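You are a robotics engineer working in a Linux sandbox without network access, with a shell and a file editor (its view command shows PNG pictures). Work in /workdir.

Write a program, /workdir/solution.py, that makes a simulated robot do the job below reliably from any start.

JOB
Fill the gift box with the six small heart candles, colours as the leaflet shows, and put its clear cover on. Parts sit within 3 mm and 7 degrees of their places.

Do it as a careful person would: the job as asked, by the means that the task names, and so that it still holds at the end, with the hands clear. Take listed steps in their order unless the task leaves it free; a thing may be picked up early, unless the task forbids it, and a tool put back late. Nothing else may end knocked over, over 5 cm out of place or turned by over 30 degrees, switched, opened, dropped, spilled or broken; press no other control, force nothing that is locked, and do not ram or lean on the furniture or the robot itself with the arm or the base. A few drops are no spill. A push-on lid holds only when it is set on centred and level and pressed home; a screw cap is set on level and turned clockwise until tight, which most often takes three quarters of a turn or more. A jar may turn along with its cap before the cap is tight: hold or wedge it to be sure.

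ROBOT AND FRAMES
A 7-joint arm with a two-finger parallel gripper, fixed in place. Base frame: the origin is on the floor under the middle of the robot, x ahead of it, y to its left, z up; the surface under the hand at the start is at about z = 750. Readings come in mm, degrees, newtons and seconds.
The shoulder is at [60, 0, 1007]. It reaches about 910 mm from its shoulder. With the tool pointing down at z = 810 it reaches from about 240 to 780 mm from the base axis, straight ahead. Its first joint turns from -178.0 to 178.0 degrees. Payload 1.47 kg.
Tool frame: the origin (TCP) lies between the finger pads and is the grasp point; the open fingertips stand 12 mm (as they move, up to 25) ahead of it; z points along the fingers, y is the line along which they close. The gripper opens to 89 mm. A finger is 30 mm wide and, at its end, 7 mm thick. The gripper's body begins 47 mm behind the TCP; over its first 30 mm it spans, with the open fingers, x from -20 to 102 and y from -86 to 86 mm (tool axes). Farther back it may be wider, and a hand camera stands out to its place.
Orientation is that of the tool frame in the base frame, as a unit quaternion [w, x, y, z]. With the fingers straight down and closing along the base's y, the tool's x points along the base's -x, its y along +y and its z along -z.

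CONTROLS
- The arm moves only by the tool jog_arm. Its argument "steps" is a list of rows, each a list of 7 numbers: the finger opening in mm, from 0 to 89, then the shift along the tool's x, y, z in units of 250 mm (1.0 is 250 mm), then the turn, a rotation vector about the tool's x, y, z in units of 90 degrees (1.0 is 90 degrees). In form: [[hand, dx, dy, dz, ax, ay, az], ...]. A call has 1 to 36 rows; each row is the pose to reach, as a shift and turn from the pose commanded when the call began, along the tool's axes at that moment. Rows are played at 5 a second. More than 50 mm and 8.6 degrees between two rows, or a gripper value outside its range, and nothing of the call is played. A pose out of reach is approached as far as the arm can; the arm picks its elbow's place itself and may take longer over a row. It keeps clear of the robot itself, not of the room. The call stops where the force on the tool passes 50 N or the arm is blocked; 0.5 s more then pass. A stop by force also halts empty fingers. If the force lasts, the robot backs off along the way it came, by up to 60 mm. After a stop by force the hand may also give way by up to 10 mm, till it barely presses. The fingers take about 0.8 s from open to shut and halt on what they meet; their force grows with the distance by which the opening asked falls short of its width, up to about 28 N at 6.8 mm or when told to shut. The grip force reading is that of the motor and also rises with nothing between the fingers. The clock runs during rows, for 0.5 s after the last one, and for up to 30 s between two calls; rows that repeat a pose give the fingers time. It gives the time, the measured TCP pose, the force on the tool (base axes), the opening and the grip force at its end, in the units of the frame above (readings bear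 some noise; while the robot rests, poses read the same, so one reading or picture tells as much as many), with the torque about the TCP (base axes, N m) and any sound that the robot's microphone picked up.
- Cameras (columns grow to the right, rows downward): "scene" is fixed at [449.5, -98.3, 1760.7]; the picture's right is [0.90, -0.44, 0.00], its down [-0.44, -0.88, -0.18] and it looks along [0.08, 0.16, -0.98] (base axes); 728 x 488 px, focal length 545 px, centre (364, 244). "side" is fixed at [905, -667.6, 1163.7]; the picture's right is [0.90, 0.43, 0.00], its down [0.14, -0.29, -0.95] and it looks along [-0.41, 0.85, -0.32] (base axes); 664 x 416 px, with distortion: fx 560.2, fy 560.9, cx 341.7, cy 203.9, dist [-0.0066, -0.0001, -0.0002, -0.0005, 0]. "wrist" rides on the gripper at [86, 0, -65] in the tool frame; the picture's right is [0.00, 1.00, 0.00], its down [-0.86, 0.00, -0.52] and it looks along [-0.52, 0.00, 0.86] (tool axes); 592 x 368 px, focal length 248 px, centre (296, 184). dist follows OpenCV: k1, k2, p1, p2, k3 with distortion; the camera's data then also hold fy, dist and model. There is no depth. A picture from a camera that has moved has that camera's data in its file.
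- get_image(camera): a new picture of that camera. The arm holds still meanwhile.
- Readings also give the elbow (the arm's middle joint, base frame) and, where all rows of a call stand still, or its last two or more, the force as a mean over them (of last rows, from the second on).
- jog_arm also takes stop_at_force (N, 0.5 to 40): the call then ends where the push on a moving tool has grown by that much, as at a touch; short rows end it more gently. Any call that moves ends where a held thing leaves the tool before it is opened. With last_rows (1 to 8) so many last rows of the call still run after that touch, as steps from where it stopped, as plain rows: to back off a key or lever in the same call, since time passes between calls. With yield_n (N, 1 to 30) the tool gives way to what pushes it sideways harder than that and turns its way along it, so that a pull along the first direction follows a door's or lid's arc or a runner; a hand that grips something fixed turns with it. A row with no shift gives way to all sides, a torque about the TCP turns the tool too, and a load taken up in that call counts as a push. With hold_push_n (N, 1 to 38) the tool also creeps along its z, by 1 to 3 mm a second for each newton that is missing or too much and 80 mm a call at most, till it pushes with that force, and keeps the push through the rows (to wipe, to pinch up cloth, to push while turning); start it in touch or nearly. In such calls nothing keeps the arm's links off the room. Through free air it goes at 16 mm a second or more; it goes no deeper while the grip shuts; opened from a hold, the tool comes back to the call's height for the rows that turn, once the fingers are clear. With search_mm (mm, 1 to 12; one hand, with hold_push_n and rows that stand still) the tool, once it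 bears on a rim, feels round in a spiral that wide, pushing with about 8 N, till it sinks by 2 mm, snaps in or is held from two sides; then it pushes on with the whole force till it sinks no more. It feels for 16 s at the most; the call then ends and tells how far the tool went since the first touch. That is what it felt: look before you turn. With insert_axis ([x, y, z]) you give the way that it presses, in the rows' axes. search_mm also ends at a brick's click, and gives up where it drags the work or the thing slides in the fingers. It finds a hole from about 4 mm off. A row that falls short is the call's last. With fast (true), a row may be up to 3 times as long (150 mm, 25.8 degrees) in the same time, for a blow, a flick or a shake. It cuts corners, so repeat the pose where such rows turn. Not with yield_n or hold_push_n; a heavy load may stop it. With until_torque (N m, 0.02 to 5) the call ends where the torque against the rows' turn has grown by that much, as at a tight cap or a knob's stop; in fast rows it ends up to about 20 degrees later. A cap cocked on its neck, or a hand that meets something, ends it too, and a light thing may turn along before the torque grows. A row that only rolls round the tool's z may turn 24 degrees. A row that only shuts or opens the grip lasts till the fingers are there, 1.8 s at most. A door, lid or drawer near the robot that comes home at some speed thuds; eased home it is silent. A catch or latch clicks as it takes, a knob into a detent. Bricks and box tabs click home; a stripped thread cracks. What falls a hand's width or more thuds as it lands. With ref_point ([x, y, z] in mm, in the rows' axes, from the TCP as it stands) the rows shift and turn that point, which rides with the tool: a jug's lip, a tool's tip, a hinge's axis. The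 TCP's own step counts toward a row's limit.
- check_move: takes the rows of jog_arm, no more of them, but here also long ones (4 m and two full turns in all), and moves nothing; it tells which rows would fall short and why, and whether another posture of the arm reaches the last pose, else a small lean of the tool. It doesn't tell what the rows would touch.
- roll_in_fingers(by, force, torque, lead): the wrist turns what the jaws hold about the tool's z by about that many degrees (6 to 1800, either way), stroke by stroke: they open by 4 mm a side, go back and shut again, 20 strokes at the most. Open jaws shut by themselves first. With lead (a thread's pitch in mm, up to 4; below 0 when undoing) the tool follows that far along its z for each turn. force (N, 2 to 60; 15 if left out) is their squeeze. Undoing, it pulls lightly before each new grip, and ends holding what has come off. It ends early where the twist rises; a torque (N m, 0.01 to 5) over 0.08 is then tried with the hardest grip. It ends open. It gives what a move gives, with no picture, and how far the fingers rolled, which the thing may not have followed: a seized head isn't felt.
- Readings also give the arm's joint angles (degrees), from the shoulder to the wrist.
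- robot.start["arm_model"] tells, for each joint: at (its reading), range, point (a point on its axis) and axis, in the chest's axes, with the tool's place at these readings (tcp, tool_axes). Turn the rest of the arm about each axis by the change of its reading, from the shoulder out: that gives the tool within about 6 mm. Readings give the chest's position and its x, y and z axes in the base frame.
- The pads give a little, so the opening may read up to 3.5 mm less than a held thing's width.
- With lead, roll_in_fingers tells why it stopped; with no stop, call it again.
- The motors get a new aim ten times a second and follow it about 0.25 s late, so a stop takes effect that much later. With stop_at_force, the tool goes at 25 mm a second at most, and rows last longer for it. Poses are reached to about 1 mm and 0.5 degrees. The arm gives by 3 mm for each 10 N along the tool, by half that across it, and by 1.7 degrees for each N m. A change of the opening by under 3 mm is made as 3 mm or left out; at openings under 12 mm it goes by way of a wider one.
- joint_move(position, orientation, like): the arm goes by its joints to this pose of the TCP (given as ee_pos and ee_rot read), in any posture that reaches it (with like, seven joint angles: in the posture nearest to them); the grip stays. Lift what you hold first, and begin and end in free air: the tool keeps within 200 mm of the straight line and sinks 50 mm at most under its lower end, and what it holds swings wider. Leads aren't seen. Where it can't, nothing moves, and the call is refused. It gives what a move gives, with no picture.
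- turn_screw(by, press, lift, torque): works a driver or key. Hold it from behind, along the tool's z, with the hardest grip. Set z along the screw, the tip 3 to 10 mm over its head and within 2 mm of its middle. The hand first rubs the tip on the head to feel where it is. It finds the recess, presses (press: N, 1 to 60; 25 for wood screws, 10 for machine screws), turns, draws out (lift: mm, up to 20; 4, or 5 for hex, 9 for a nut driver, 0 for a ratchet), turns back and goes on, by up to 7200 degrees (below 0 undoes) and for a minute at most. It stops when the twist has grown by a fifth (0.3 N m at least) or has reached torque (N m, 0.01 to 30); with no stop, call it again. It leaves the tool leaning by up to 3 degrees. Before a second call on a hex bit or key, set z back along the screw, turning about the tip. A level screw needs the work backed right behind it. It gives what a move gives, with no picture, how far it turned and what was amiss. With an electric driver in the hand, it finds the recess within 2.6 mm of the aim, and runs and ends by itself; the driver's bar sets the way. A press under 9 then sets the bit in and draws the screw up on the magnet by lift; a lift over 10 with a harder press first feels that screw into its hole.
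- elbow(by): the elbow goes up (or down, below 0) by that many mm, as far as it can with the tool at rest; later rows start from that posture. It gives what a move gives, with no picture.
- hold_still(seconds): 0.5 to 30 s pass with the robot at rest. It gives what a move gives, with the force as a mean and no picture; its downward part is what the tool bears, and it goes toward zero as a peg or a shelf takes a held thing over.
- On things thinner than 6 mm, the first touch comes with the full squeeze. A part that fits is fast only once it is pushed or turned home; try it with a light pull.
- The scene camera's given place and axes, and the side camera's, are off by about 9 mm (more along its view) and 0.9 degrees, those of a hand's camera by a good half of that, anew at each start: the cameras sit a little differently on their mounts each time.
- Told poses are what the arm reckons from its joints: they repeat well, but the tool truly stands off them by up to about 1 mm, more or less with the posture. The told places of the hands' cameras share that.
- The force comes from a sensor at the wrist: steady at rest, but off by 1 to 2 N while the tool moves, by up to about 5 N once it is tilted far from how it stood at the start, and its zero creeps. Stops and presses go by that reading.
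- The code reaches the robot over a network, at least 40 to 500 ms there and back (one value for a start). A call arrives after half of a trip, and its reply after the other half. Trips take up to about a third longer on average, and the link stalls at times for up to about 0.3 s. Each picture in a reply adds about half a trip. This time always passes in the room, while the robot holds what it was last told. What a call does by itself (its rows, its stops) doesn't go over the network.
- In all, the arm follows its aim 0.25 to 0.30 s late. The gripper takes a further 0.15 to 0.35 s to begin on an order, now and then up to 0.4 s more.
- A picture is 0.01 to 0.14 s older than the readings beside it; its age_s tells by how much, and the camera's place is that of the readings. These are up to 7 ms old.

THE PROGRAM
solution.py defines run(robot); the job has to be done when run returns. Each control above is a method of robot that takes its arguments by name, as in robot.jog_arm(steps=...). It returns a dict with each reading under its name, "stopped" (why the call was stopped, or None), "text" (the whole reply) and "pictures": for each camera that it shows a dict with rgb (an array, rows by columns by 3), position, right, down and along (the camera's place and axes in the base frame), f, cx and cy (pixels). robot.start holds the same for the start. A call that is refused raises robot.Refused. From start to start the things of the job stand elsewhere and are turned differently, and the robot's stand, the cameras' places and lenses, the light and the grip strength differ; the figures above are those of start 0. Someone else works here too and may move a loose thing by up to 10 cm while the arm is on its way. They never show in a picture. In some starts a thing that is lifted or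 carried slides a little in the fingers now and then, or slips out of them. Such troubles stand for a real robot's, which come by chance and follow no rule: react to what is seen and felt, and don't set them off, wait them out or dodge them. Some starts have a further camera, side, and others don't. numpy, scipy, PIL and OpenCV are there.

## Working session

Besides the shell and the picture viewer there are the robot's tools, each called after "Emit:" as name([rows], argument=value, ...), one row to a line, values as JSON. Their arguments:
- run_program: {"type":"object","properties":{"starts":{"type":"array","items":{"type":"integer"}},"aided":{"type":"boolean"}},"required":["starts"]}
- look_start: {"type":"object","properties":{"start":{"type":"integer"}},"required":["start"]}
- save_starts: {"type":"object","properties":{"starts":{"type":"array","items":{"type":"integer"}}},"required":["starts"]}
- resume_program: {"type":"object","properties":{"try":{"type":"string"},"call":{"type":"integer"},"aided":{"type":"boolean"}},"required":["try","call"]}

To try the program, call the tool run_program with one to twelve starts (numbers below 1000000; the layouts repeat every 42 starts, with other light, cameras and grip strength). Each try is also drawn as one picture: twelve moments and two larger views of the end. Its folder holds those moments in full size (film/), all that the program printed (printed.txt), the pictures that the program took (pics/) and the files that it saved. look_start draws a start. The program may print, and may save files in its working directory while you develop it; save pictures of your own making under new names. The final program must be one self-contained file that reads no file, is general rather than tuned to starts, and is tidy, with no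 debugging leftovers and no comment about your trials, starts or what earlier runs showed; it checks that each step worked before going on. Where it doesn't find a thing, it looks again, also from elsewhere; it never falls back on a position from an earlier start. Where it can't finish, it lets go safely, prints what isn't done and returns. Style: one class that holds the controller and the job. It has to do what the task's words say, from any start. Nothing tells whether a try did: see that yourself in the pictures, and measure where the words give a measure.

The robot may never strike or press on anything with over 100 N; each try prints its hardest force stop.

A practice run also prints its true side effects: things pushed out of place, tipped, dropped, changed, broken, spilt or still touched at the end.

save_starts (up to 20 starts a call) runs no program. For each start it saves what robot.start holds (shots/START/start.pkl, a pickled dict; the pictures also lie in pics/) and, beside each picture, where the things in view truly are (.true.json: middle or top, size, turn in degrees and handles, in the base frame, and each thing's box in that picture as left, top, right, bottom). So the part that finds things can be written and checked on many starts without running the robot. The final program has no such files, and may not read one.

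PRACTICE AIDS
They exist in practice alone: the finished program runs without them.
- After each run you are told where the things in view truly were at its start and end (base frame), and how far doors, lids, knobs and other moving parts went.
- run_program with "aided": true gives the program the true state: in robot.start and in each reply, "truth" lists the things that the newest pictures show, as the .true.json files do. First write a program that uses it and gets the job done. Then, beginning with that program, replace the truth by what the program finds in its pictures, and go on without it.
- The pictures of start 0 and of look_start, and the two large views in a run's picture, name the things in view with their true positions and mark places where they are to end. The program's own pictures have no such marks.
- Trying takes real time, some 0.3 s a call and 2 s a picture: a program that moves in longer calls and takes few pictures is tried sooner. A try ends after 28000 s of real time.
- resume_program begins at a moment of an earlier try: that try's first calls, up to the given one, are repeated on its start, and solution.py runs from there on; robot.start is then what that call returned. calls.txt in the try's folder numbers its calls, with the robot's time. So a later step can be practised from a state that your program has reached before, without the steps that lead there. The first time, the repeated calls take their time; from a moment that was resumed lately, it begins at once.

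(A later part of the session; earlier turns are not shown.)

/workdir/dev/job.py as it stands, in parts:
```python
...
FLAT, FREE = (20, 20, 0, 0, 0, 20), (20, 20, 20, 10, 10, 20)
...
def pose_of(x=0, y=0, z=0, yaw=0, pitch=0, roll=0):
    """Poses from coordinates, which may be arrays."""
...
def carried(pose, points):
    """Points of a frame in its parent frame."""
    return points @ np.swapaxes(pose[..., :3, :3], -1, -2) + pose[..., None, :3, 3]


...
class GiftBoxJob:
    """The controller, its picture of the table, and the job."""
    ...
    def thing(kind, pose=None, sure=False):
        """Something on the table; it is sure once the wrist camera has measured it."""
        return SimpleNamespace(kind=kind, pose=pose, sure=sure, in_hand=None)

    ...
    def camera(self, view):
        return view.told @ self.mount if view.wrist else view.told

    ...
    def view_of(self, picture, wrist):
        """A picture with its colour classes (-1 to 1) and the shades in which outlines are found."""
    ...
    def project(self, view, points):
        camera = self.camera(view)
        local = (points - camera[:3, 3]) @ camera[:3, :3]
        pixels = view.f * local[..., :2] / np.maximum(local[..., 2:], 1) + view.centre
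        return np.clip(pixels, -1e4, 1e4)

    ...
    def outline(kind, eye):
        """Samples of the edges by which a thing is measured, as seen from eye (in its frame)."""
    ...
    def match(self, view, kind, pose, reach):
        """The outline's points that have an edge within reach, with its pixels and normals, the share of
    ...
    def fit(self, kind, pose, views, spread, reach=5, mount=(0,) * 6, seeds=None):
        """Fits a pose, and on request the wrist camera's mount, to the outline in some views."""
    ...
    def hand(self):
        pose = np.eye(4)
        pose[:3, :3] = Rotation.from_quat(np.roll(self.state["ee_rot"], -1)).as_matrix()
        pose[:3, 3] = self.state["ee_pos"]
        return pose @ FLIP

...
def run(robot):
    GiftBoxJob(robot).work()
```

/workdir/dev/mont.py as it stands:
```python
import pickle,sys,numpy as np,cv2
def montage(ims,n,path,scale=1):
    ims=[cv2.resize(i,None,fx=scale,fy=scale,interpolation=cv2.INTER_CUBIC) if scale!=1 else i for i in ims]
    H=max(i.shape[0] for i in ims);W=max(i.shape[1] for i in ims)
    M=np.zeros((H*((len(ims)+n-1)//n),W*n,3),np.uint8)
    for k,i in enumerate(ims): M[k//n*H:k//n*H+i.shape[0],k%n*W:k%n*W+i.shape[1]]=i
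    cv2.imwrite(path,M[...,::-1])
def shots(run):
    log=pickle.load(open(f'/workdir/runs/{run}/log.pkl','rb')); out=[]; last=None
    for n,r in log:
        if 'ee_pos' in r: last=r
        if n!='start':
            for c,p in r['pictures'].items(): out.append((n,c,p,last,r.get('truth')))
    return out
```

Emit:
run_program(starts=[24], aided=true)

```text
start 24: the program ran to its end; ended at 292 s after 189 calls; force stops 0; side effects: none; picture: runs/008_start24/film.png
truly, at the start (base frame, mm): heart gift box middle [545.0, 134.0, 759.0], turned -41.0 degrees; small red heart candle middle [495.0, -34.0, 762.0], turned -1.0 degrees; small purple heart candle middle [497.0, 415.0, 762.0], turned 94.0 degrees; small teal heart candle middle [425.0, 42.0, 762.0], turned -172.0 degrees; small teal heart candle middle [341.0, 225.0, 762.0], turned -111.0 degrees; small red heart candle middle [416.0, 267.0, 762.0], turned -111.0 degrees; small purple heart candle middle [315.0, 114.0, 762.0], turned 39.0 degrees; clear gift box cover middle [693.0, -92.0, 780.0], turned 47.0 degrees; gift box leaflet middle [790.0, 183.0, 883.0], turned -43.0 degrees
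truly, at the end (base frame, mm): heart gift box middle [545.0, 134.0, 759.0], turned -41.0 degrees; small red heart candle middle [482.0, 61.0, 769.0], turned -9.0 degrees; small purple heart candle middle [497.0, 415.0, 762.0], turned 94.0 degrees; small teal heart candle middle [425.0, 42.0, 762.0], turned -172.0 degrees; small teal heart candle middle [341.0, 225.0, 762.0], turned -111.0 degrees; small red heart candle middle [514.0, 204.0, 771.0], turned -42.0 degrees; small purple heart candle middle [465.0, 300.0, 762.0], turned 61.0 degrees; clear gift box cover middle [693.0, -92.0, 780.0], turned 47.0 degrees; toy frog middle [459.0, 534.0, 814.0], turned -59.0 degrees; toy owl middle [503.0, 575.0, 846.0], turned -59.0 degrees; toy mouse middle [427.0, 574.0, 803.0], turned -59.0 degrees; toy pig middle [468.0, 608.0, 847.0], turned -59.0 degrees; toy duck middle [404.0, 600.0, 792.0], turned -53.0 degrees; clear display stand middle [430.0, 608.0, 783.0], turned -45.0 degrees; toy crab middle [369.0, 618.0, 797.0], turned -53.0 degrees; toy chick middle [434.0, 644.0, 847.0], turned -59.0 degrees
8, 16, 97, -14, 47, 49] 
  [166] jog_arm n=4 t=261.2 pos=[486.3, 413.1, 850.4] w=55.2 F=[0.3, -0.8, -0.3] q=[30, 32, 17, 95, -12, 55, 47] 
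[167] CHOOSE purple [465.6 300.7  61.2] grip [-80.   0.] stage None 0.1s
  [168] elbow n=0 t=263.0 pos=[486.3, 413.2, 850.0] w=55.2 F=[0.3, -0.3, 0.2] q=[30, 32, 17, 95, -12, 55, 47] 
  [169] jog_arm n=6 t=265.0 pos=[457.5, 305.7, 830.7] w=61.2 F=[0.4, -0.2, 0.4] q=[25, 17, 13, 120, -6, 44, 60] 
[170] CHOOSE purple [497.3 413.1  92.9] grip [-90.   0.] stage None 0.1s
  [171] jog_arm n=6 t=267.7 pos=[487.3, 412.7, 831.8] w=61.2 F=[0.4, -0.3, 0.2] q=[30, 33, 17, 95, -11, 53, 48] 
  hover purple[496.4 413.6   0.   93.6   0.    0. ] err[-0.6 -0.4  0. ] yaw-0.4 tilt0
  [173] jog_arm n=2 t=269.4 pos=[486.8, 412.4, 813.7] w=61.2 F=[0.3, -0.3, 0.1] q=[30, 35, 16, 97, -12, 50, 48] 
  [174] jog_arm n=7 t=271.6 pos=[486.3, 413.6, 786.4] w=61.2 F=[0.5, -0.3, 0.2] q=[31, 37, 16, 97, -13, 47, 49] 
  lower left 0.3
  [175] jog_arm n=4 t=273.8 pos=[486.0, 413.5, 786.3] w=46.8 F=[0.3, -0.2, 0.3] q=[31, 37, 16, 97, -13, 48, 49] 
Setback with the purple candle: the part is not in the fingers as meant
  [177] jog_arm n=4 t=276.4 pos=[486.0, 413.5, 786.3] w=55.2 F=[0.5, 0.0, 0.2] q=[31, 37, 16, 97, -13, 48, 49] 
  [178] jog_arm n=4 t=277.9 pos=[485.5, 413.4, 849.8] w=55.2 F=[0.4, -0.3, -0.2] q=[30, 32, 17, 95, -11, 55, 47] 
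[179] CHOOSE purple [465.1 300.5  61. ] grip [-80.   0.] stage None 0.2s
  [180] elbow n=0 t=279.7 pos=[485.6, 413.6, 849.7] w=55.2 F=[0.5, -0.3, 0.0] q=[30, 32, 17, 95, -11, 55, 47] 
  [181] jog_arm n=6 t=281.8 pos=[456.6, 304.7, 831.3] w=61.2 F=[0.5, -0.1, 0.0] q=[25, 17, 13, 120, -5, 43, 60] 
  hover purple[464.8 300.4   0.   61.7   0.    0. ] err[-0.2 -0.6  0. ] yaw0.7 tilt0
  [183] jog_arm n=2 t=283.6 pos=[456.6, 305.1, 814.1] w=61.2 F=[0.6, 0.0, 0.2] q=[26, 19, 12, 121, -6, 41, 61] 
  [184] jog_arm n=7 t=285.8 pos=[456.5, 305.1, 786.4] w=61.2 F=[0.5, -0.3, 0.3] q=[26, 22, 12, 121, -7, 37, 61] 
  lower left 0.3
  [185] jog_arm n=4 t=287.7 pos=[456.5, 305.1, 786.3] w=46.4 F=[0.4, -0.3, 0.4] q=[26, 22, 12, 121, -7, 37, 61] 
Setback with the purple candle: the part is not in the fingers as meant
  [187] jog_arm n=4 t=290.3 pos=[456.5, 305.1, 786.4] w=54.4 F=[0.4, -0.4, 0.3] q=[26, 22, 12, 121, -7, 37, 61] 
  [188] jog_arm n=4 t=291.9 pos=[456.1, 304.7, 849.6] w=54.4 F=[0.5, -0.3, 0.1] q=[25, 15, 13, 120, -4, 46, 59] 
Stopped: there were too many setbacks. Not done: 5 candles and the cover.
calls 189 clock 291.9 cpu 14
```

```bash
cd /workdir; head -150 runs/008_start24/printed.txt | cut -c1-230; ls runs/008_start24
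```

```text
  [1] joint_move n=0 t=3.7 pos=[251.5, -268.4, 1020.0] w=88.8 F=[0.0, -0.4, -0.3] q=[-55, -29, 0, 136, 0, 74, 0] 
  [3] jog_arm n=16 t=9.8 pos=[484.4, 59.5, 966.7] w=88.8 F=[-0.2, 0.0, 0.0] q=[14, -22, -13, 147, 27, 35, -63] 
  [5] jog_arm n=20 t=15.1 pos=[517.0, 164.7, 930.2] w=88.8 F=[-0.2, 0.1, -0.2] q=[-10, 6, 31, 117, -4, 58, 108] 
  [7] elbow n=0 t=16.8 pos=[516.9, 164.7, 930.2] w=88.8 F=[-0.2, 0.2, -0.1] q=[-10, 6, 31, 117, -4, 58, 108] 
  [8] jog_arm n=16 t=20.8 pos=[530.4, 124.7, 902.3] w=88.8 F=[-0.2, 0.2, 0.0] q=[-22, 9, 39, 119, -8, 54, 6] 
  [10] elbow n=0 t=22.4 pos=[530.4, 124.7, 902.4] w=88.8 F=[-0.1, 0.2, 0.0] q=[-22, 9, 39, 119, -8, 54, 6] 
  [11] jog_arm n=16 t=26.5 pos=[583.7, 103.7, 929.4] w=88.8 F=[-0.1, -0.1, 0.0] q=[-33, 20, 49, 105, -17, 62, -94] 
CAL True [0.75, 6.04, 4.74, -0.21, -0.24, 0.66] box[545.4 132.9   0.  -41.5   0.    0. ] err[ 0.4 -1.1  0.5] yaw-0.5 tilt0 leaflet False [854.2  43.2 750.  -43.3   0.    0. ]
    True cover[692.3 -92.3   0.   46.7   0.    0. ] err[-0.7 -0.3  0. ] yaw-0.3 tilt0
    False red[ 417.3  265.7    0.  -111.2    0.     0. ] err[ 1.3 -1.3  0. ] yaw-0.2 tilt0
    False purple[314.9 114.2   0.   38.8   0.    0. ] err[-0.1  0.2  0. ] yaw-0.2 tilt0
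    True purple[492.2 411.3   0.  -30.8   0.    0. ] err[-4.8 -3.7  0. ] yaw-124.8 tilt0
    True teal[ 341.8  224.6    0.  -112.6    0.     0. ] err[ 0.8 -0.4  0. ] yaw-1.6 tilt0
    True red[495.2 -33.4   0.   -1.4   0.    0. ] err[0.2 0.6 0. ] yaw-0.4 tilt0
    True teal[ 425.    40.8    0.  -168.7    0.     0. ] err[ 0.  -1.2  0. ] yaw3.3 tilt0
  [13] elbow n=0 t=29.0 pos=[583.8, 103.7, 929.5] w=88.8 F=[-0.1, 0.1, -0.1] q=[-21, 17, 36, 106, -11, 61, -98] 
  [14] jog_arm n=20 t=34.0 pos=[733.9, 90.8, 974.1] w=88.8 F=[0.0, -0.2, 0.0] q=[17, 22, -7, 100, -35, 29, 58] 
  [15] jog_arm n=2 t=35.2 pos=[741.5, 90.1, 975.4] w=88.8 F=[-0.3, -0.1, 0.1] q=[21, 24, -10, 97, -39, 34, 68] 
The leaflet shows ['red', 'purple', 'teal'] behind ['teal', 'red', 'purple']
[16] CHOOSE red [495.2 -33.4  -1.4] grip [110.   0.] stage None 0.1s
  [17] jog_arm n=20 t=40.6 pos=[495.8, -25.2, 831.1] w=60.8 F=[0.2, -0.1, 0.2] q=[-29, 7, 26, 134, -4, 40, -108] 
  [18] jog_arm n=1 t=41.7 pos=[495.7, -25.4, 831.2] w=60.8 F=[0.1, 0.0, 0.1] q=[-29, 7, 26, 134, -4, 40, -108] 
  hover red[495.1 -33.7   0.   -0.4   0.    0. ] err[0.1 0.3 0. ] yaw0.6 tilt0
  [20] jog_arm n=2 t=43.4 pos=[495.9, -25.9, 814.2] w=60.8 F=[-0.1, 0.0, 0.0] q=[-28, 9, 25, 135, -6, 37, -108] 
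  [21] jog_arm n=8 t=45.7 pos=[495.8, -26.0, 785.7] w=60.8 F=[-0.1, -0.1, 0.2] q=[-27, 14, 24, 136, -10, 32, -106] 
  lower left -0.4
  [22] jog_arm n=4 t=47.9 pos=[495.8, -26.0, 785.9] w=46.8 F=[0.2, 0.0, 0.4] q=[-27, 14, 24, 136, -10, 32, -106] 
  [24] jog_arm n=3 t=49.7 pos=[495.7, -25.9, 811.1] w=46.8 F=[0.1, 0.0, -0.4] q=[-28, 10, 25, 135, -7, 36, -108] 
  held w 46.8 vs plan [-1.   0.5  0.4  0.2 -0.1  0. ]
  [25] elbow n=0 t=50.8 pos=[495.8, -25.9, 811.1] w=46.8 F=[-0.1, 0.1, -0.2] q=[-28, 10, 25, 135, -7, 36, -108] 
  [26] jog_arm n=10 t=52.8 pos=[511.3, 125.3, 833.1] w=30.8 F=[0.0, -0.2, 0.1] q=[-12, 12, 28, 127, -9, 42, -61] stopped in row 7: the held thing left the tool; the commanded pose is 
Setback with the red candle: the part slipped out of the fingers
  [27] jog_arm n=4 t=54.8 pos=[511.5, 125.3, 833.2] w=38.8 F=[0.1, 0.0, -0.1] q=[-12, 12, 28, 127, -9, 42, -61] 
  [28] jog_arm n=1 t=55.8 pos=[511.9, 125.7, 849.8] w=38.8 F=[0.0, 0.1, 0.1] q=[-12, 10, 28, 127, -7, 44, -62] 
  [30] elbow n=0 t=57.5 pos=[510.9, 125.1, 849.6] w=38.8 F=[0.0, 0.0, 0.1] q=[-12, 10, 28, 127, -7, 44, -62] 
  [31] jog_arm n=6 t=59.5 pos=[490.5, 55.8, 942.9] w=38.8 F=[-0.3, 0.0, -0.1] q=[-17, -6, 24, 127, 3, 58, -77] 
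[32] CHOOSE red [481.   59.3  -3.8] grip [50.  0.] stage None 0.1s
  [33] elbow n=0 t=61.2 pos=[490.6, 56.1, 943.0] w=38.8 F=[0.0, 0.2, -0.1] q=[-17, -6, 24, 127, 3, 58, -77] 
  [34] jog_arm n=7 t=63.5 pos=[477.6, 64.2, 831.1] w=60.8 F=[0.1, -0.2, 0.3] q=[-17, 4, 26, 137, -3, 39, -35] 
  [36] elbow n=0 t=65.1 pos=[477.6, 64.1, 831.4] w=60.8 F=[0.0, -0.3, 0.1] q=[-17, 4, 26, 137, -3, 39, -35] 
  [37] jog_arm n=7 t=67.3 pos=[484.1, 60.9, 942.2] w=60.8 F=[0.0, 0.0, -0.1] q=[-17, -7, 24, 128, 4, 58, -48] 
[38] CHOOSE red [480.9  59.7  -6.1] grip [50.  0.] stage None 0.1s
  [39] elbow n=0 t=69.1 pos=[484.0, 60.9, 942.1] w=60.8 F=[0.0, -0.1, 0.0] q=[-17, -7, 24, 129, 4, 58, -48] 
  [40] jog_arm n=7 t=71.4 pos=[477.4, 64.3, 830.9] w=60.8 F=[0.2, 0.1, -0.2] q=[-16, 4, 25, 137, -3, 39, -33] 
  [42] elbow n=0 t=73.0 pos=[477.4, 64.3, 831.2] w=60.8 F=[0.3, 0.0, -0.1] q=[-16, 4, 25, 137, -2, 39, -33] 
  [43] jog_arm n=7 t=75.2 pos=[484.5, 60.9, 943.1] w=60.8 F=[-0.2, 0.0, -0.3] q=[-16, -7, 24, 128, 3, 58, -32] 
[44] CHOOSE red [ 417.3  265.3 -111.2] grip [110.   0.] stage None 0.2s
  [45] elbow n=0 t=77.1 pos=[484.5, 60.9, 943.0] w=60.8 F=[-0.2, 0.0, -0.1] q=[-16, -7, 24, 128, 3, 58, -32] 
  [46] jog_arm n=10 t=80.0 pos=[424.9, 262.8, 831.7] w=60.8 F=[-0.2, -0.1, 0.0] q=[-6, 11, 41, 132, -10, 40, 45] 
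  hover red[ 417.2  265.7    0.  -111.     0.     0. ] err[ 1.2 -1.3  0. ] yaw-0.0 tilt0
  [48] jog_arm n=2 t=81.7 pos=[424.7, 261.6, 813.6] w=60.8 F=[-0.1, 0.0, -0.1] q=[-4, 14, 40, 132, -14, 39, 47] 
  [49] jog_arm n=7 t=84.0 pos=[424.4, 262.3, 785.8] w=60.8 F=[-0.3, 0.0, -0.1] q=[-2, 18, 37, 133, -19, 34, 51] 
  lower left -0.3
  [50] jog_arm n=4 t=86.2 pos=[424.5, 262.4, 786.1] w=46.8 F=[-0.2, -0.3, 0.3] q=[-2, 18, 37, 133, -19, 34, 51] 
  [52] jog_arm n=3 t=88.0 pos=[425.0, 262.1, 811.5] w=46.8 F=[-0.2, -0.1, -0.5] q=[-4, 14, 39, 132, -14, 38, 47] 
  held w 46.8 vs plan [-0.3 -1.  -0.1 -0.4  0.  -0.1]
  [53] elbow n=0 t=89.1 pos=[424.8, 262.1, 811.2] w=46.8 F=[-0.3, -0.1, -0.6] q=[-4, 14, 39, 132, -14, 38, 47] 
  [54] jog_arm n=12 t=92.4 pos=[522.3, 210.9, 840.0] w=46.8 F=[-0.2, -0.1, -0.3] q=[-19, 24, 47, 117, -23, 48, -28] 
  [55] inhand change [ 0.1 -0.6 -0.6  0.7 -0.2 -0. ] sup0.98/0.73 red[516.3 204.   53.4 -40.9  -0.   -0.1] err[ 0.4 -1.  -0.6] yaw0.1 tilt0 | box[545.2 133.1   0.  -41.5   0.    0. ] err[ 0.2 -0.9  0.5] yaw-0.5 tilt0 0.99
  [56] jog_arm n=2 t=94.0 pos=[520.5, 211.4, 839.6] w=46.8 F=[-0.1, 0.0, -0.4] q=[-19, 24, 47, 118, -23, 48, -28] 
  [57] jog_arm n=3 t=95.5 pos=[521.2, 211.4, 812.6] w=46.8 F=[0.0, 0.0, -0.3] q=[-17, 26, 44, 118, -26, 45, -25] 
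  [58] inhand change [-0.3  1.3  0.9 -0.1 -0.  -2. ] sup0.80/0.72 red[516.  206.   27.  -41.6  -0.1  -1.9] err[1.3 0.3 1. ] yaw0.4 tilt0 | box[545.5 132.8   0.  -41.5   0.    0. ] err[ 0.5 -1.2  0.5] yaw-0.5 tilt0 0.89
  [59] jog_arm n=2 t=97.1 pos=[519.5, 209.1, 812.9] w=46.8 F=[-0.2, 0.0, -0.4] q=[-19, 25, 45, 121, -25, 42, -26] 
  [60] jog_arm n=2 t=98.3 pos=[519.6, 209.3, 812.0] w=46.8 F=[0.1, 0.1, -0.2] q=[-19, 26, 45, 121, -25, 42, -26] 
  [61] inhand change [-0.   0.  -0.  -0.1  0.1 -0.1] sup0.79/0.72 red[515.2 204.7  25.7 -41.8   0.3  -0.2] err[1.3 0.7 0.7] yaw0.2 tilt2 | box[545.6 133.1   0.  -41.5   0.    0. ] err[ 0.6 -0.9  0.5] yaw-0.5 tilt0 0.85
  [62] jog_arm n=2 t=100.0 pos=[520.2, 208.9, 809.2] w=46.8 F=[-0.1, 0.1, -0.4] q=[-19, 25, 44, 121, -26, 40, -26] 
  [63] jog_arm n=5 t=102.1 pos=[520.1, 210.4, 795.5] w=46.8 F=[0.0, -0.1, 0.2] q=[-17, 27, 43, 121, -28, 40, -25] stopped in row 5: the force on the tool changed by as much as was aske
  lower left 3.2
  [64] jog_arm n=4 t=104.1 pos=[519.6, 209.0, 795.4] w=53.6 F=[0.1, 0.0, -0.1] q=[-17, 27, 43, 121, -28, 39, -25] 
  [65] jog_arm n=4 t=105.7 pos=[519.4, 209.8, 840.0] w=53.6 F=[0.0, 0.0, -0.4] q=[-21, 22, 47, 120, -21, 45, -29] 
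  [67] elbow n=0 t=107.5 pos=[519.6, 209.6, 840.4] w=53.6 F=[-0.2, 0.0, -0.1] q=[-12, 19, 38, 120, -15, 43, -33] 
  [68] jog_arm n=5 t=109.3 pos=[514.2, 198.5, 903.6] w=53.6 F=[-0.1, 0.1, -0.1] q=[-15, 12, 40, 117, -9, 55, -39] 
  [69] SITS True [ 0.5 -1.1 -0.2] sup0.79/1.00 red[514.8 203.5   9.  -41.7   0.    0. ] err[ 0.8 -0.5  0. ] yaw0.3 tilt0 t 109.3
[69] CHOOSE purple [490.9 409.4 -29.6] grip [-70.   0.] stage None 0.2s
  [70] elbow n=0 t=111.1 pos=[514.2, 198.6, 903.5] w=53.6 F=[-0.2, 0.0, -0.2] q=[-15, 12, 40, 117, -9, 55, -39] 
  [71] jog_arm n=20 t=116.0 pos=[498.2, 387.6, 843.1] w=60.4 F=[0.2, 0.2, -0.2] q=[26, 31, 18, 98, -12, 53, 127] 
  [72] jog_arm n=5 t=117.8 pos=[495.4, 416.7, 831.3] w=60.4 F=[-0.1, -0.1, -0.2] q=[32, 35, 14, 93, -10, 54, 149] 
[73] CHOOSE purple [496.9 414.6  93.8] grip [-90.   0.] stage None 0.2s
  [74] jog_arm n=16 t=122.5 pos=[485.9, 413.4, 831.5] w=60.4 F=[0.0, 0.1, 0.1] q=[18, 36, 33, 95, -24, 55, 55] 
  hover purple[496.5 413.8   0.   93.4   0.    0. ] err[-0.5 -1.2  0. ] yaw-0.6 tilt0
  [76] jog_arm n=2 t=124.1 pos=[486.5, 412.9, 814.0] w=60.4 F=[-0.1, -0.2, -0.2] q=[18, 38, 32, 96, -24, 53, 56] 
  [77] jog_arm n=7 t=126.3 pos=[486.6, 413.1, 785.6] w=60.4 F=[-0.3, 0.0, -0.1] q=[19, 41, 30, 96, -26, 50, 57] 
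  lower left -0.5
  [78] jog_arm n=4 t=128.5 pos=[486.6, 413.2, 786.0] w=46.8 F=[-0.1, 0.0, 0.6] q=[19, 41, 30, 96, -26, 50, 57] 
Setback with the purple candle: the part is not in the fingers as meant
  [80] jog_arm n=4 t=130.9 pos=[486.6, 413.2, 786.1] w=55.2 F=[-0.1, 0.0, 0.1] q=[19, 41, 30, 96, -26, 50, 57] 
  [81] jog_arm n=4 t=132.5 pos=[486.9, 413.2, 850.1] w=55.2 F=[0.4, -0.4, 0.1] q=[16, 36, 34, 94, -23, 58, 55] 
[82] CHOOSE purple [496.7 413.7  95.5] grip [-90.   0.] stage None 0.2s
  [83] elbow n=0 t=134.4 pos=[486.8, 413.3, 849.8] w=55.2 F=[-0.1, 0.1, 0.0] q=[24, 33, 25, 94, -16, 56, 51] 
  [84] jog_arm n=3 t=135.8 pos=[486.3, 412.5, 830.9] w=61.2 F=[0.0, 0.0, 0.0] q=[23, 35, 25, 96, -17, 54, 49] 
  hover purple[496.8 413.6   0.   94.6   0.    0. ] err[-0.2 -0.4  0. ] yaw0.6 tilt0
  [86] jog_arm n=2 t=137.6 pos=[487.2, 412.5, 814.5] w=61.2 F=[-0.1, -0.2, -0.1] q=[24, 36, 24, 96, -18, 52, 51] 
  [87] jog_arm n=8 t=139.9 pos=[486.7, 413.1, 785.6] w=61.2 F=[-0.2, 0.1, 0.1] q=[25, 39, 23, 97, -19, 48, 51] 
  lower left -0.5
  [88] jog_arm n=4 t=142.2 pos=[486.7, 413.3, 785.8] w=46.8 F=[-0.1, 0.0, 0.2] q=[25, 39, 23, 97, -19, 48, 52] 
Setback with the purple candle: the part is not in the fingers as meant
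  [90] jog_arm n=4 t=144.5 pos=[486.7, 413.3, 785.8] w=55.2 F=[-0.1, 0.2, 0.1] q=[25, 39, 23, 97, -19, 48, 52] 
  [91] jog_arm n=4 t=146.1 pos=[486.6, 413.3, 849.9] w=55.2 F=[-0.2, -0.5, -0.2] q=[24, 33, 25, 95, -16, 55, 50] 
[92] CHOOSE purple [314.4 117.3 147.3] grip [-70.  20.] stage None 0.1s
  [93] elbow n=0 t=148.1 pos=[486.8, 413.4, 850.4] w=55.2 F=[-0.2, -0.1, -0.2] q=[37, 31, 8, 95, -5, 54, 43] 
  [94] jog_arm n=14 t=151.7 pos=[308.8, 110.9, 833.4] w=61.2 F=[0.0, -0.1, 0.1] q=[22, -14, 12, 155, -13, 54, -35] 
[95] CHOOSE purple [314.7 113.4  38.9] grip [-60.  20.] stage None 0.1s
  [96] jog_arm n=16 t=156.4 pos=[311.5, 119.6, 834.0] w=61.2 F=[-0.2, 0.0, -0.1] q=[11, -12, 6, 152, 16, 56, 27] 
  hover purple[314.7 113.7   0.   39.6   0.    0. ] err[-0.3 -0.3  0. ] yaw0.6 tilt0
  [98] jog_arm n=2 t=158.2 pos=[310.9, 119.4, 816.2] w=61.2 F=[0.0, -0.1, -0.1] q=[11, -9, 6, 153, 16, 53, 26] 
  [99] jog_arm n=7 t=160.3 pos=[312.1, 119.8, 788.5] w=61.2 F=[-0.1, -0.1, 0.1] q=[11, -4, 6, 154, 17, 47, 25] 
  lower left -0.1
  [100] jog_arm n=4 t=162.5 pos=[312.2, 119.8, 788.8] w=46.4 F=[-0.1, -0.1, 0.4] q=[11, -4, 6, 154, 17, 47, 25] 
  [102] jog_arm n=3 t=164.3 pos=[311.7, 119.8, 813.9] w=46.4 F=[0.1, -0.1, -0.6] q=[11, -8, 6, 153, 16, 52, 26] 
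  held w 46.4 vs plan [ 0.   1.9 -0.2  0.8  0.1  0.1]
  [103] jog_arm n=13 t=166.0 pos=[386.6, 131.3, 823.8] w=31.2 F=[0.1, -0.2, -0.4] q=[9, 0, 4, 142, 22, 51, 41] stopped in row 5: the held thing left the tool; the commanded pose is 
Setback with the purple candle: the part slipped out of the fingers
  [104] jog_arm n=4 t=168.0 pos=[386.9, 131.2, 823.9] w=39.2 F=[-0.1, -0.2, -0.1] q=[9, 0, 4, 142, 22, 51, 41] 
  [105] jog_arm n=2 t=169.2 pos=[386.8, 131.1, 849.8] w=39.2 F=[0.3, 0.1, -0.1] q=[8, -3, 4, 141, 20, 56, 42] 
[106] CHOOSE purple [ 492.8  419.5 -127. ] grip [-80.   0.] stage None 0.2s
  [107] jog_arm n=20 t=174.7 pos=[471.3, 340.7, 837.0] w=61.2 F=[-0.2, -0.4, 0.2] q=[19, 25, 24, 109, -18, 53, -49] 
  [108] jog_arm n=9 t=177.3 pos=[499.7, 413.8, 830.2] w=61.2 F=[-0.1, -0.3, -0.2] q=[17, 39, 33, 92, -24, 57, -95] 
[109] CHOOSE purple [497.5 413.6  93.8] grip [-90.   0.] stage None 0.3s
  [110] elbow n=0 t=179.3 pos=[499.4, 414.3, 830.4] w=61.2 F=[0.4, -0.5, 0.1] q=[22, 37, 27, 92, -20, 55, -98] 
  [111] jog_arm n=20 t=184.4 pos=[472.8, 396.5, 830.6] w=61.2 F=[0.3, 0.1, 0.2] q=[31, 29, 14, 102, -9, 50, 39] 
  [112] jog_arm n=2 t=185.6 pos=[487.1, 413.3, 831.7] w=61.2 F=[0.1, -0.2, 0.0] q=[33, 33, 13, 96, -9, 53, 45] 
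[113] CHOOSE purple [334.9 122.2  35.5] grip [-50.  10.] stage None 0.1s
  [114] jog_arm n=13 t=189.6 pos=[334.7, 127.6, 832.7] w=61.2 F=[0.0, 0.0, 0.1] q=[16, -13, 6, 154, 10, 48, 29] 
  hover purple[335.1 121.9   0.   34.5   0.    0. ] err[ 0.1 -0.1  0. ] yaw-0.5 tilt0
  [116] jog_arm n=2 t=191.3 pos=[334.5, 127.7, 815.6] w=61.2 F=[-0.1, -0.1, 0.0] q=[16, -10, 6, 155, 10, 44, 30] 
  [117] jog_arm n=7 t=193.5 pos=[335.3, 126.9, 787.8] w=61.2 F=[-0.2, -0.1, 0.0] q=[16, -5, 6, 156, 11, 38, 28] 
  lower left 0.1
  [118] jog_arm n=4 t=195.7 pos=[335.3, 126.8, 788.0] w=46.4 F=[-0.3, -0.4, 0.3] q=[16, -5, 6, 156, 11, 38, 28] 
  [120] jog_arm n=3 t=197.8 pos=[335.7, 126.9, 812.3] w=31.2 F=[0.0, -0.1, -0.3] q=[16, -9, 6, 155, 10, 43, 29] stopped in row 3: the held thing left the tool; the commanded pose is 
Setback with the purple candle: the part slipped out of the fingers
  [121] jog_arm n=4 t=199.5 pos=[335.6, 126.9, 812.2] w=39.2 F=[0.1, -0.2, -0.2] q=[16, -9, 6, 155, 10, 43, 29] 
  [122] jog_arm n=2 t=200.7 pos=[335.4, 127.0, 850.6] w=39.2 F=[0.2, -0.1, -0.2] q=[15, -16, 6, 153, 10, 51, 30] 
[123] CHOOSE purple [340.9 120.3  36.2] grip [-60.  10.] stage None 0.1s
  [124] jog_arm n=4 t=203.0 pos=[338.4, 125.8, 832.2] w=61.2 F=[0.3, -0.1, 0.1] q=[14, -13, 6, 154, 12, 47, 35] 
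  hover purple[341.  120.9   0.   37.4   0.    0. ] err[ 0.  -0.1  0. ] yaw0.4 tilt0
  [126] jog_arm n=2 t=204.8 pos=[337.6, 127.6, 815.9] w=61.2 F=[0.0, -0.2, 0.1] q=[15, -10, 7, 155, 11, 43, 35] 
  [127] jog_arm n=8 t=207.2 pos=[338.5, 126.3, 787.9] w=61.2 F=[0.1, -0.3, 0.2] q=[15, -5, 6, 156, 13, 37, 33] 
  lower left 0.2
  [128] jog_arm n=4 t=209.1 pos=[338.4, 126.2, 788.1] w=46.4 F=[0.3, -0.5, 0.7] q=[15, -5, 6, 156, 13, 37, 33] 
  [130] jog_arm n=3 t=210.9 pos=[338.2, 126.3, 812.8] w=46.4 F=[0.1, -0.2, -0.4] q=[14, -9, 6, 155, 12, 43, 34] 
  held w 46.4 vs plan [ 0.2  1.5 -0.4  0.8 -0.1 -0.3]
  [131] jog_arm n=13 t=214.5 pos=[572.0, 161.2, 843.0] w=46.4 F=[0.2, -0.5, 0.0] q=[15, 18, 0, 116, 14, 41, 107] 
  [132] inhand change [-0.3 -0.7  0.3 -2.3 -0.3  0.2] sup0.81/0.69 purple[567.3 157.2  54.5 -43.7  -0.5   0.5] err[ 0.1 -0.8  0.5] yaw-0.7 tilt0 | box[545.7 133.4   0.  -41.6   0.    0. ] err[ 0.7 -0.6  0.5] yaw-0.6 tilt0 0.81
  [133] jog_arm n=2 t=216.1 pos=[572.3, 162.4, 842.5] w=46.4 F=[0.1, -0.2, -0.4] q=[14, 19, 0, 115, 14, 42, 105] 
  [134] jog_arm n=3 t=217.5 pos=[573.5, 163.0, 814.3] w=46.4 F=[0.0, -0.2, -0.1] q=[14, 22, 1, 116, 14, 39, 104] 
  [135] inhand change [ 1.  -1.9  1.3 -2.  -0.7  0.1] sup0.90/0.67 purple[568.3 156.6  27.9 -43.4  -0.9  -0.1] err[ 0.2 -3.2  1.9] yaw-2.4 tilt0 | box[545.8 133.8   0.  -41.6   0.    0. ] err[ 0.8 -0.2  0.5] yaw-0.6 tilt0 0.73
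  [136] jog_arm n=2 t=219.2 pos=[573.5, 165.6, 814.4] w=46.4 F=[0.3, -0.1, -0.4] q=[14, 23, 1, 115, 15, 39, 102] 
  [137] jog_arm n=2 t=220.4 pos=[573.6, 164.5, 812.8] w=46.4 F=[0.1, -0.2, -0.2] q=[14, 23, 1, 115, 15, 40, 102] 
  [138] inhand change [ 0.3 -0.1  0.2  0.1 -0.3 -0.6] sup0.85/0.67 purple[568.1 157.9  26.5 -41.7  -0.4  -0.9] err[ 0.2 -2.9  2.5] yaw-2.7 tilt1 | box[545.7 133.6   0.  -41.6   0.    0. ] err[ 0.7 -0.4  0.5] yaw-0.6 tilt0 0.71
  [139] jog_arm n=2 t=222.1 pos=[573.5, 164.6, 809.4] w=46.4 F=[0.4, -0.1, -0.1] q=[13, 23, 2, 115, 16, 39, 101] 
calls.txt
film
film.png
log.pkl
pics
printed.txt
solution.py
```

View /workdir/runs/008_start24/film.png

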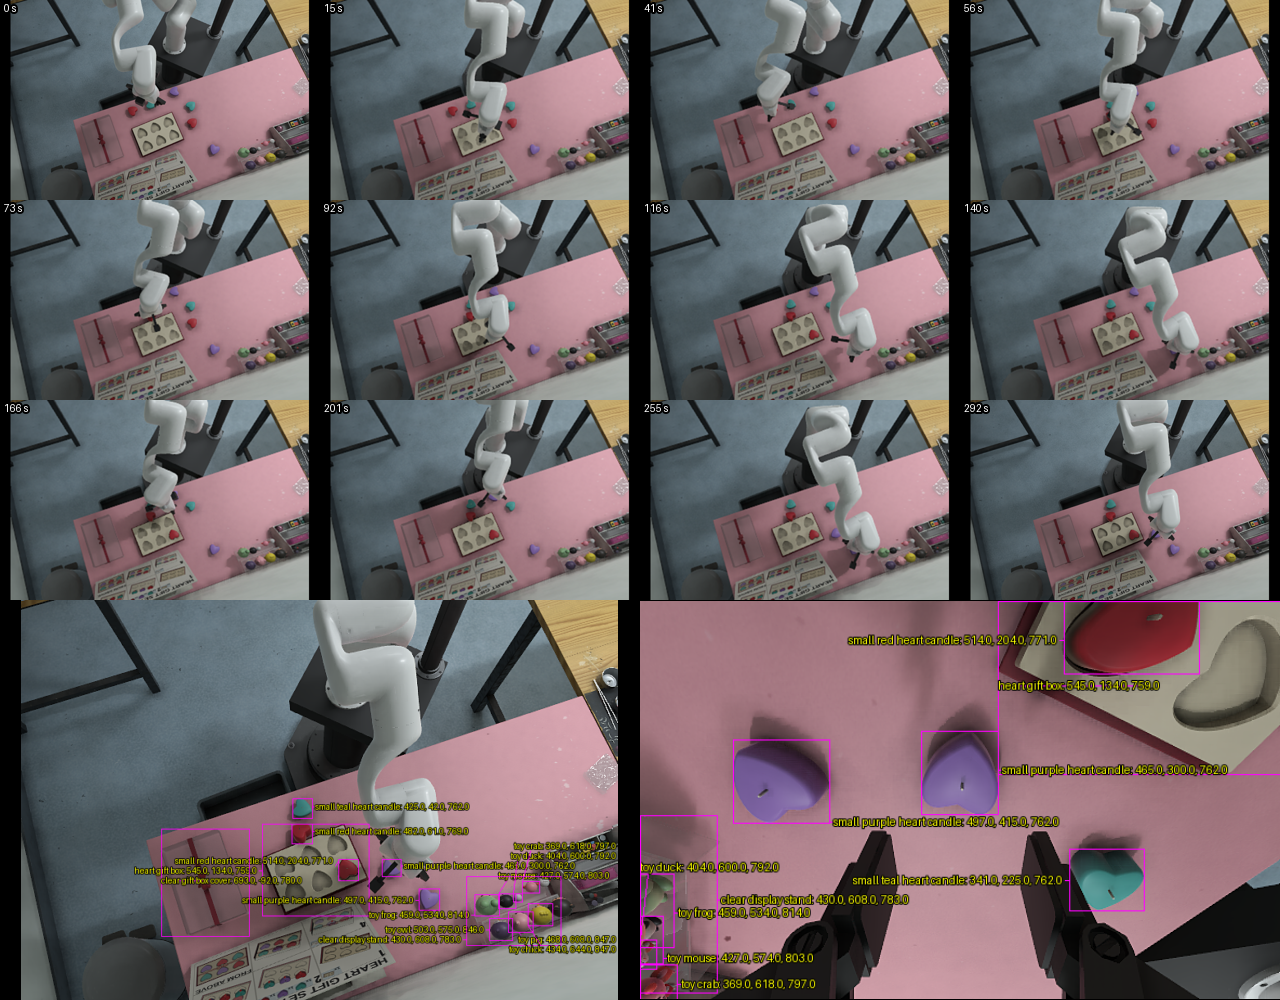

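```bash
cd /workdir/dev; cat > rep.py <<'E'
import sys,pickle,glob,numpy as np,cv2
from types import SimpleNamespace
import job as JB
from job import *
from mont import montage
np.set_printoptions(precision=1,suppress=True,linewidth=200)
def load(run):
    if isinstance(run,int) or run.isdigit(): run=glob.glob(f'/workdir/runs/{int(run):03d}_*')[0].split('/')[-1]
    D=pickle.load(open(f'/workdir/runs/{run}/log.pkl','rb')); return D
def restore(D,e,mount=True):
    J=GiftBoxJob(SimpleNamespace(start=D['start'])); J.state=e['state']; J.mount=e['mount']; J.calibrated=not np.allclose(e['mount'],np.eye(4))
    T=[J.thing(k,p,s) for k,p,s,h in e['things']]
    J.box,J.cover,J.leaflet=T[:3]; J.candles=T[3:]; J.filled=list(e['filled']); J.covered=e['covered']; J.plan=e['plan']; J.table=D['table'].copy()
    if e['held']:
        k,p,s,h=e['held']; J.held=J.cover if k=='cover' else J.thing(k,p,s); J.held.in_hand=h
    p=dict(e['picture']); p['rgb']=cv2.imdecode(p['rgb'],1)
    v=J.view_of(p,e['wrist']); v.rgb=p['rgb']
    return J,v
def at(D,n): return [e for e in D['log'] if e['n']==n][0]
def draw(J,v,kind,pose,K=4,size=560,base=None,reach=1,text=''):
    E=J.outline(kind,(inv(pose)@J.camera(v))[:3,3]); u=J.project(v,carried(pose,E[:,:3])); m=J.match(v,kind,pose,reach)
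    c=J.project(v,carried(pose,np.array([[0,0,dict(box=19,cover=42).get(kind,12.)]])))[0]
    M=np.array([[K,0,size/2-K*c[0]],[0,K,size/2-K*c[1]]],float)
    src=v.rgb if base is None else base
    src=(src*(0.6+0.4*v.open[...,None])).astype(np.uint8)
    im=cv2.warpAffine(src,M,(size,size),flags=cv2.INTER_CUBIC)
    for p in u: cv2.circle(im,tuple(np.round(M@[*p,1]).astype(int)),1,(255,255,0),-1)
    for p in m.pixels: cv2.circle(im,tuple(np.round(M@[*p,1]).astype(int)),1,(0,255,0),-1)
    cv2.putText(im,f'{text} sup{m.support:.2f} sight{m.sight:.2f}',(5,15),0,.5,(255,255,255))
    return im
def truth_pose(J,e,kind,near):
    name=dict(box='heart gift box').get(kind,kind)
    t=min([t for t in e['truth'] if name in t['name']],key=lambda t:norm(np.array(t['centre'])-near))
    return pose_of(*t['centre'][:2],t['centre'][2]-dict(box=9,cover=30).get(kind,12),t['yaw']),t
E
cat > t1.py <<'E'
from rep import *
D=load(8); ims=[]
for n in(79,101,135,23,58):
    e=at(D,n); J,v=restore(D,e); kind='purple' if n>70 else 'red'
    p,t=truth_pose(J,e,kind,J.hand[:3,3]); p=J.fit(kind,p,[v],FLAT)
    sh=v.shades[kind]; g=np.dstack([np.clip((sh-sh.min())/(np.ptp(sh))*255,0,255)]*3)
    ims+=[draw(J,v,kind,p,size=480,text=str(n),reach=3),draw(J,v,kind,p,size=480,base=g,reach=3)]
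montage(ims,4,'v/a.png')
E
python t1.py
```

```text
(no output)
```

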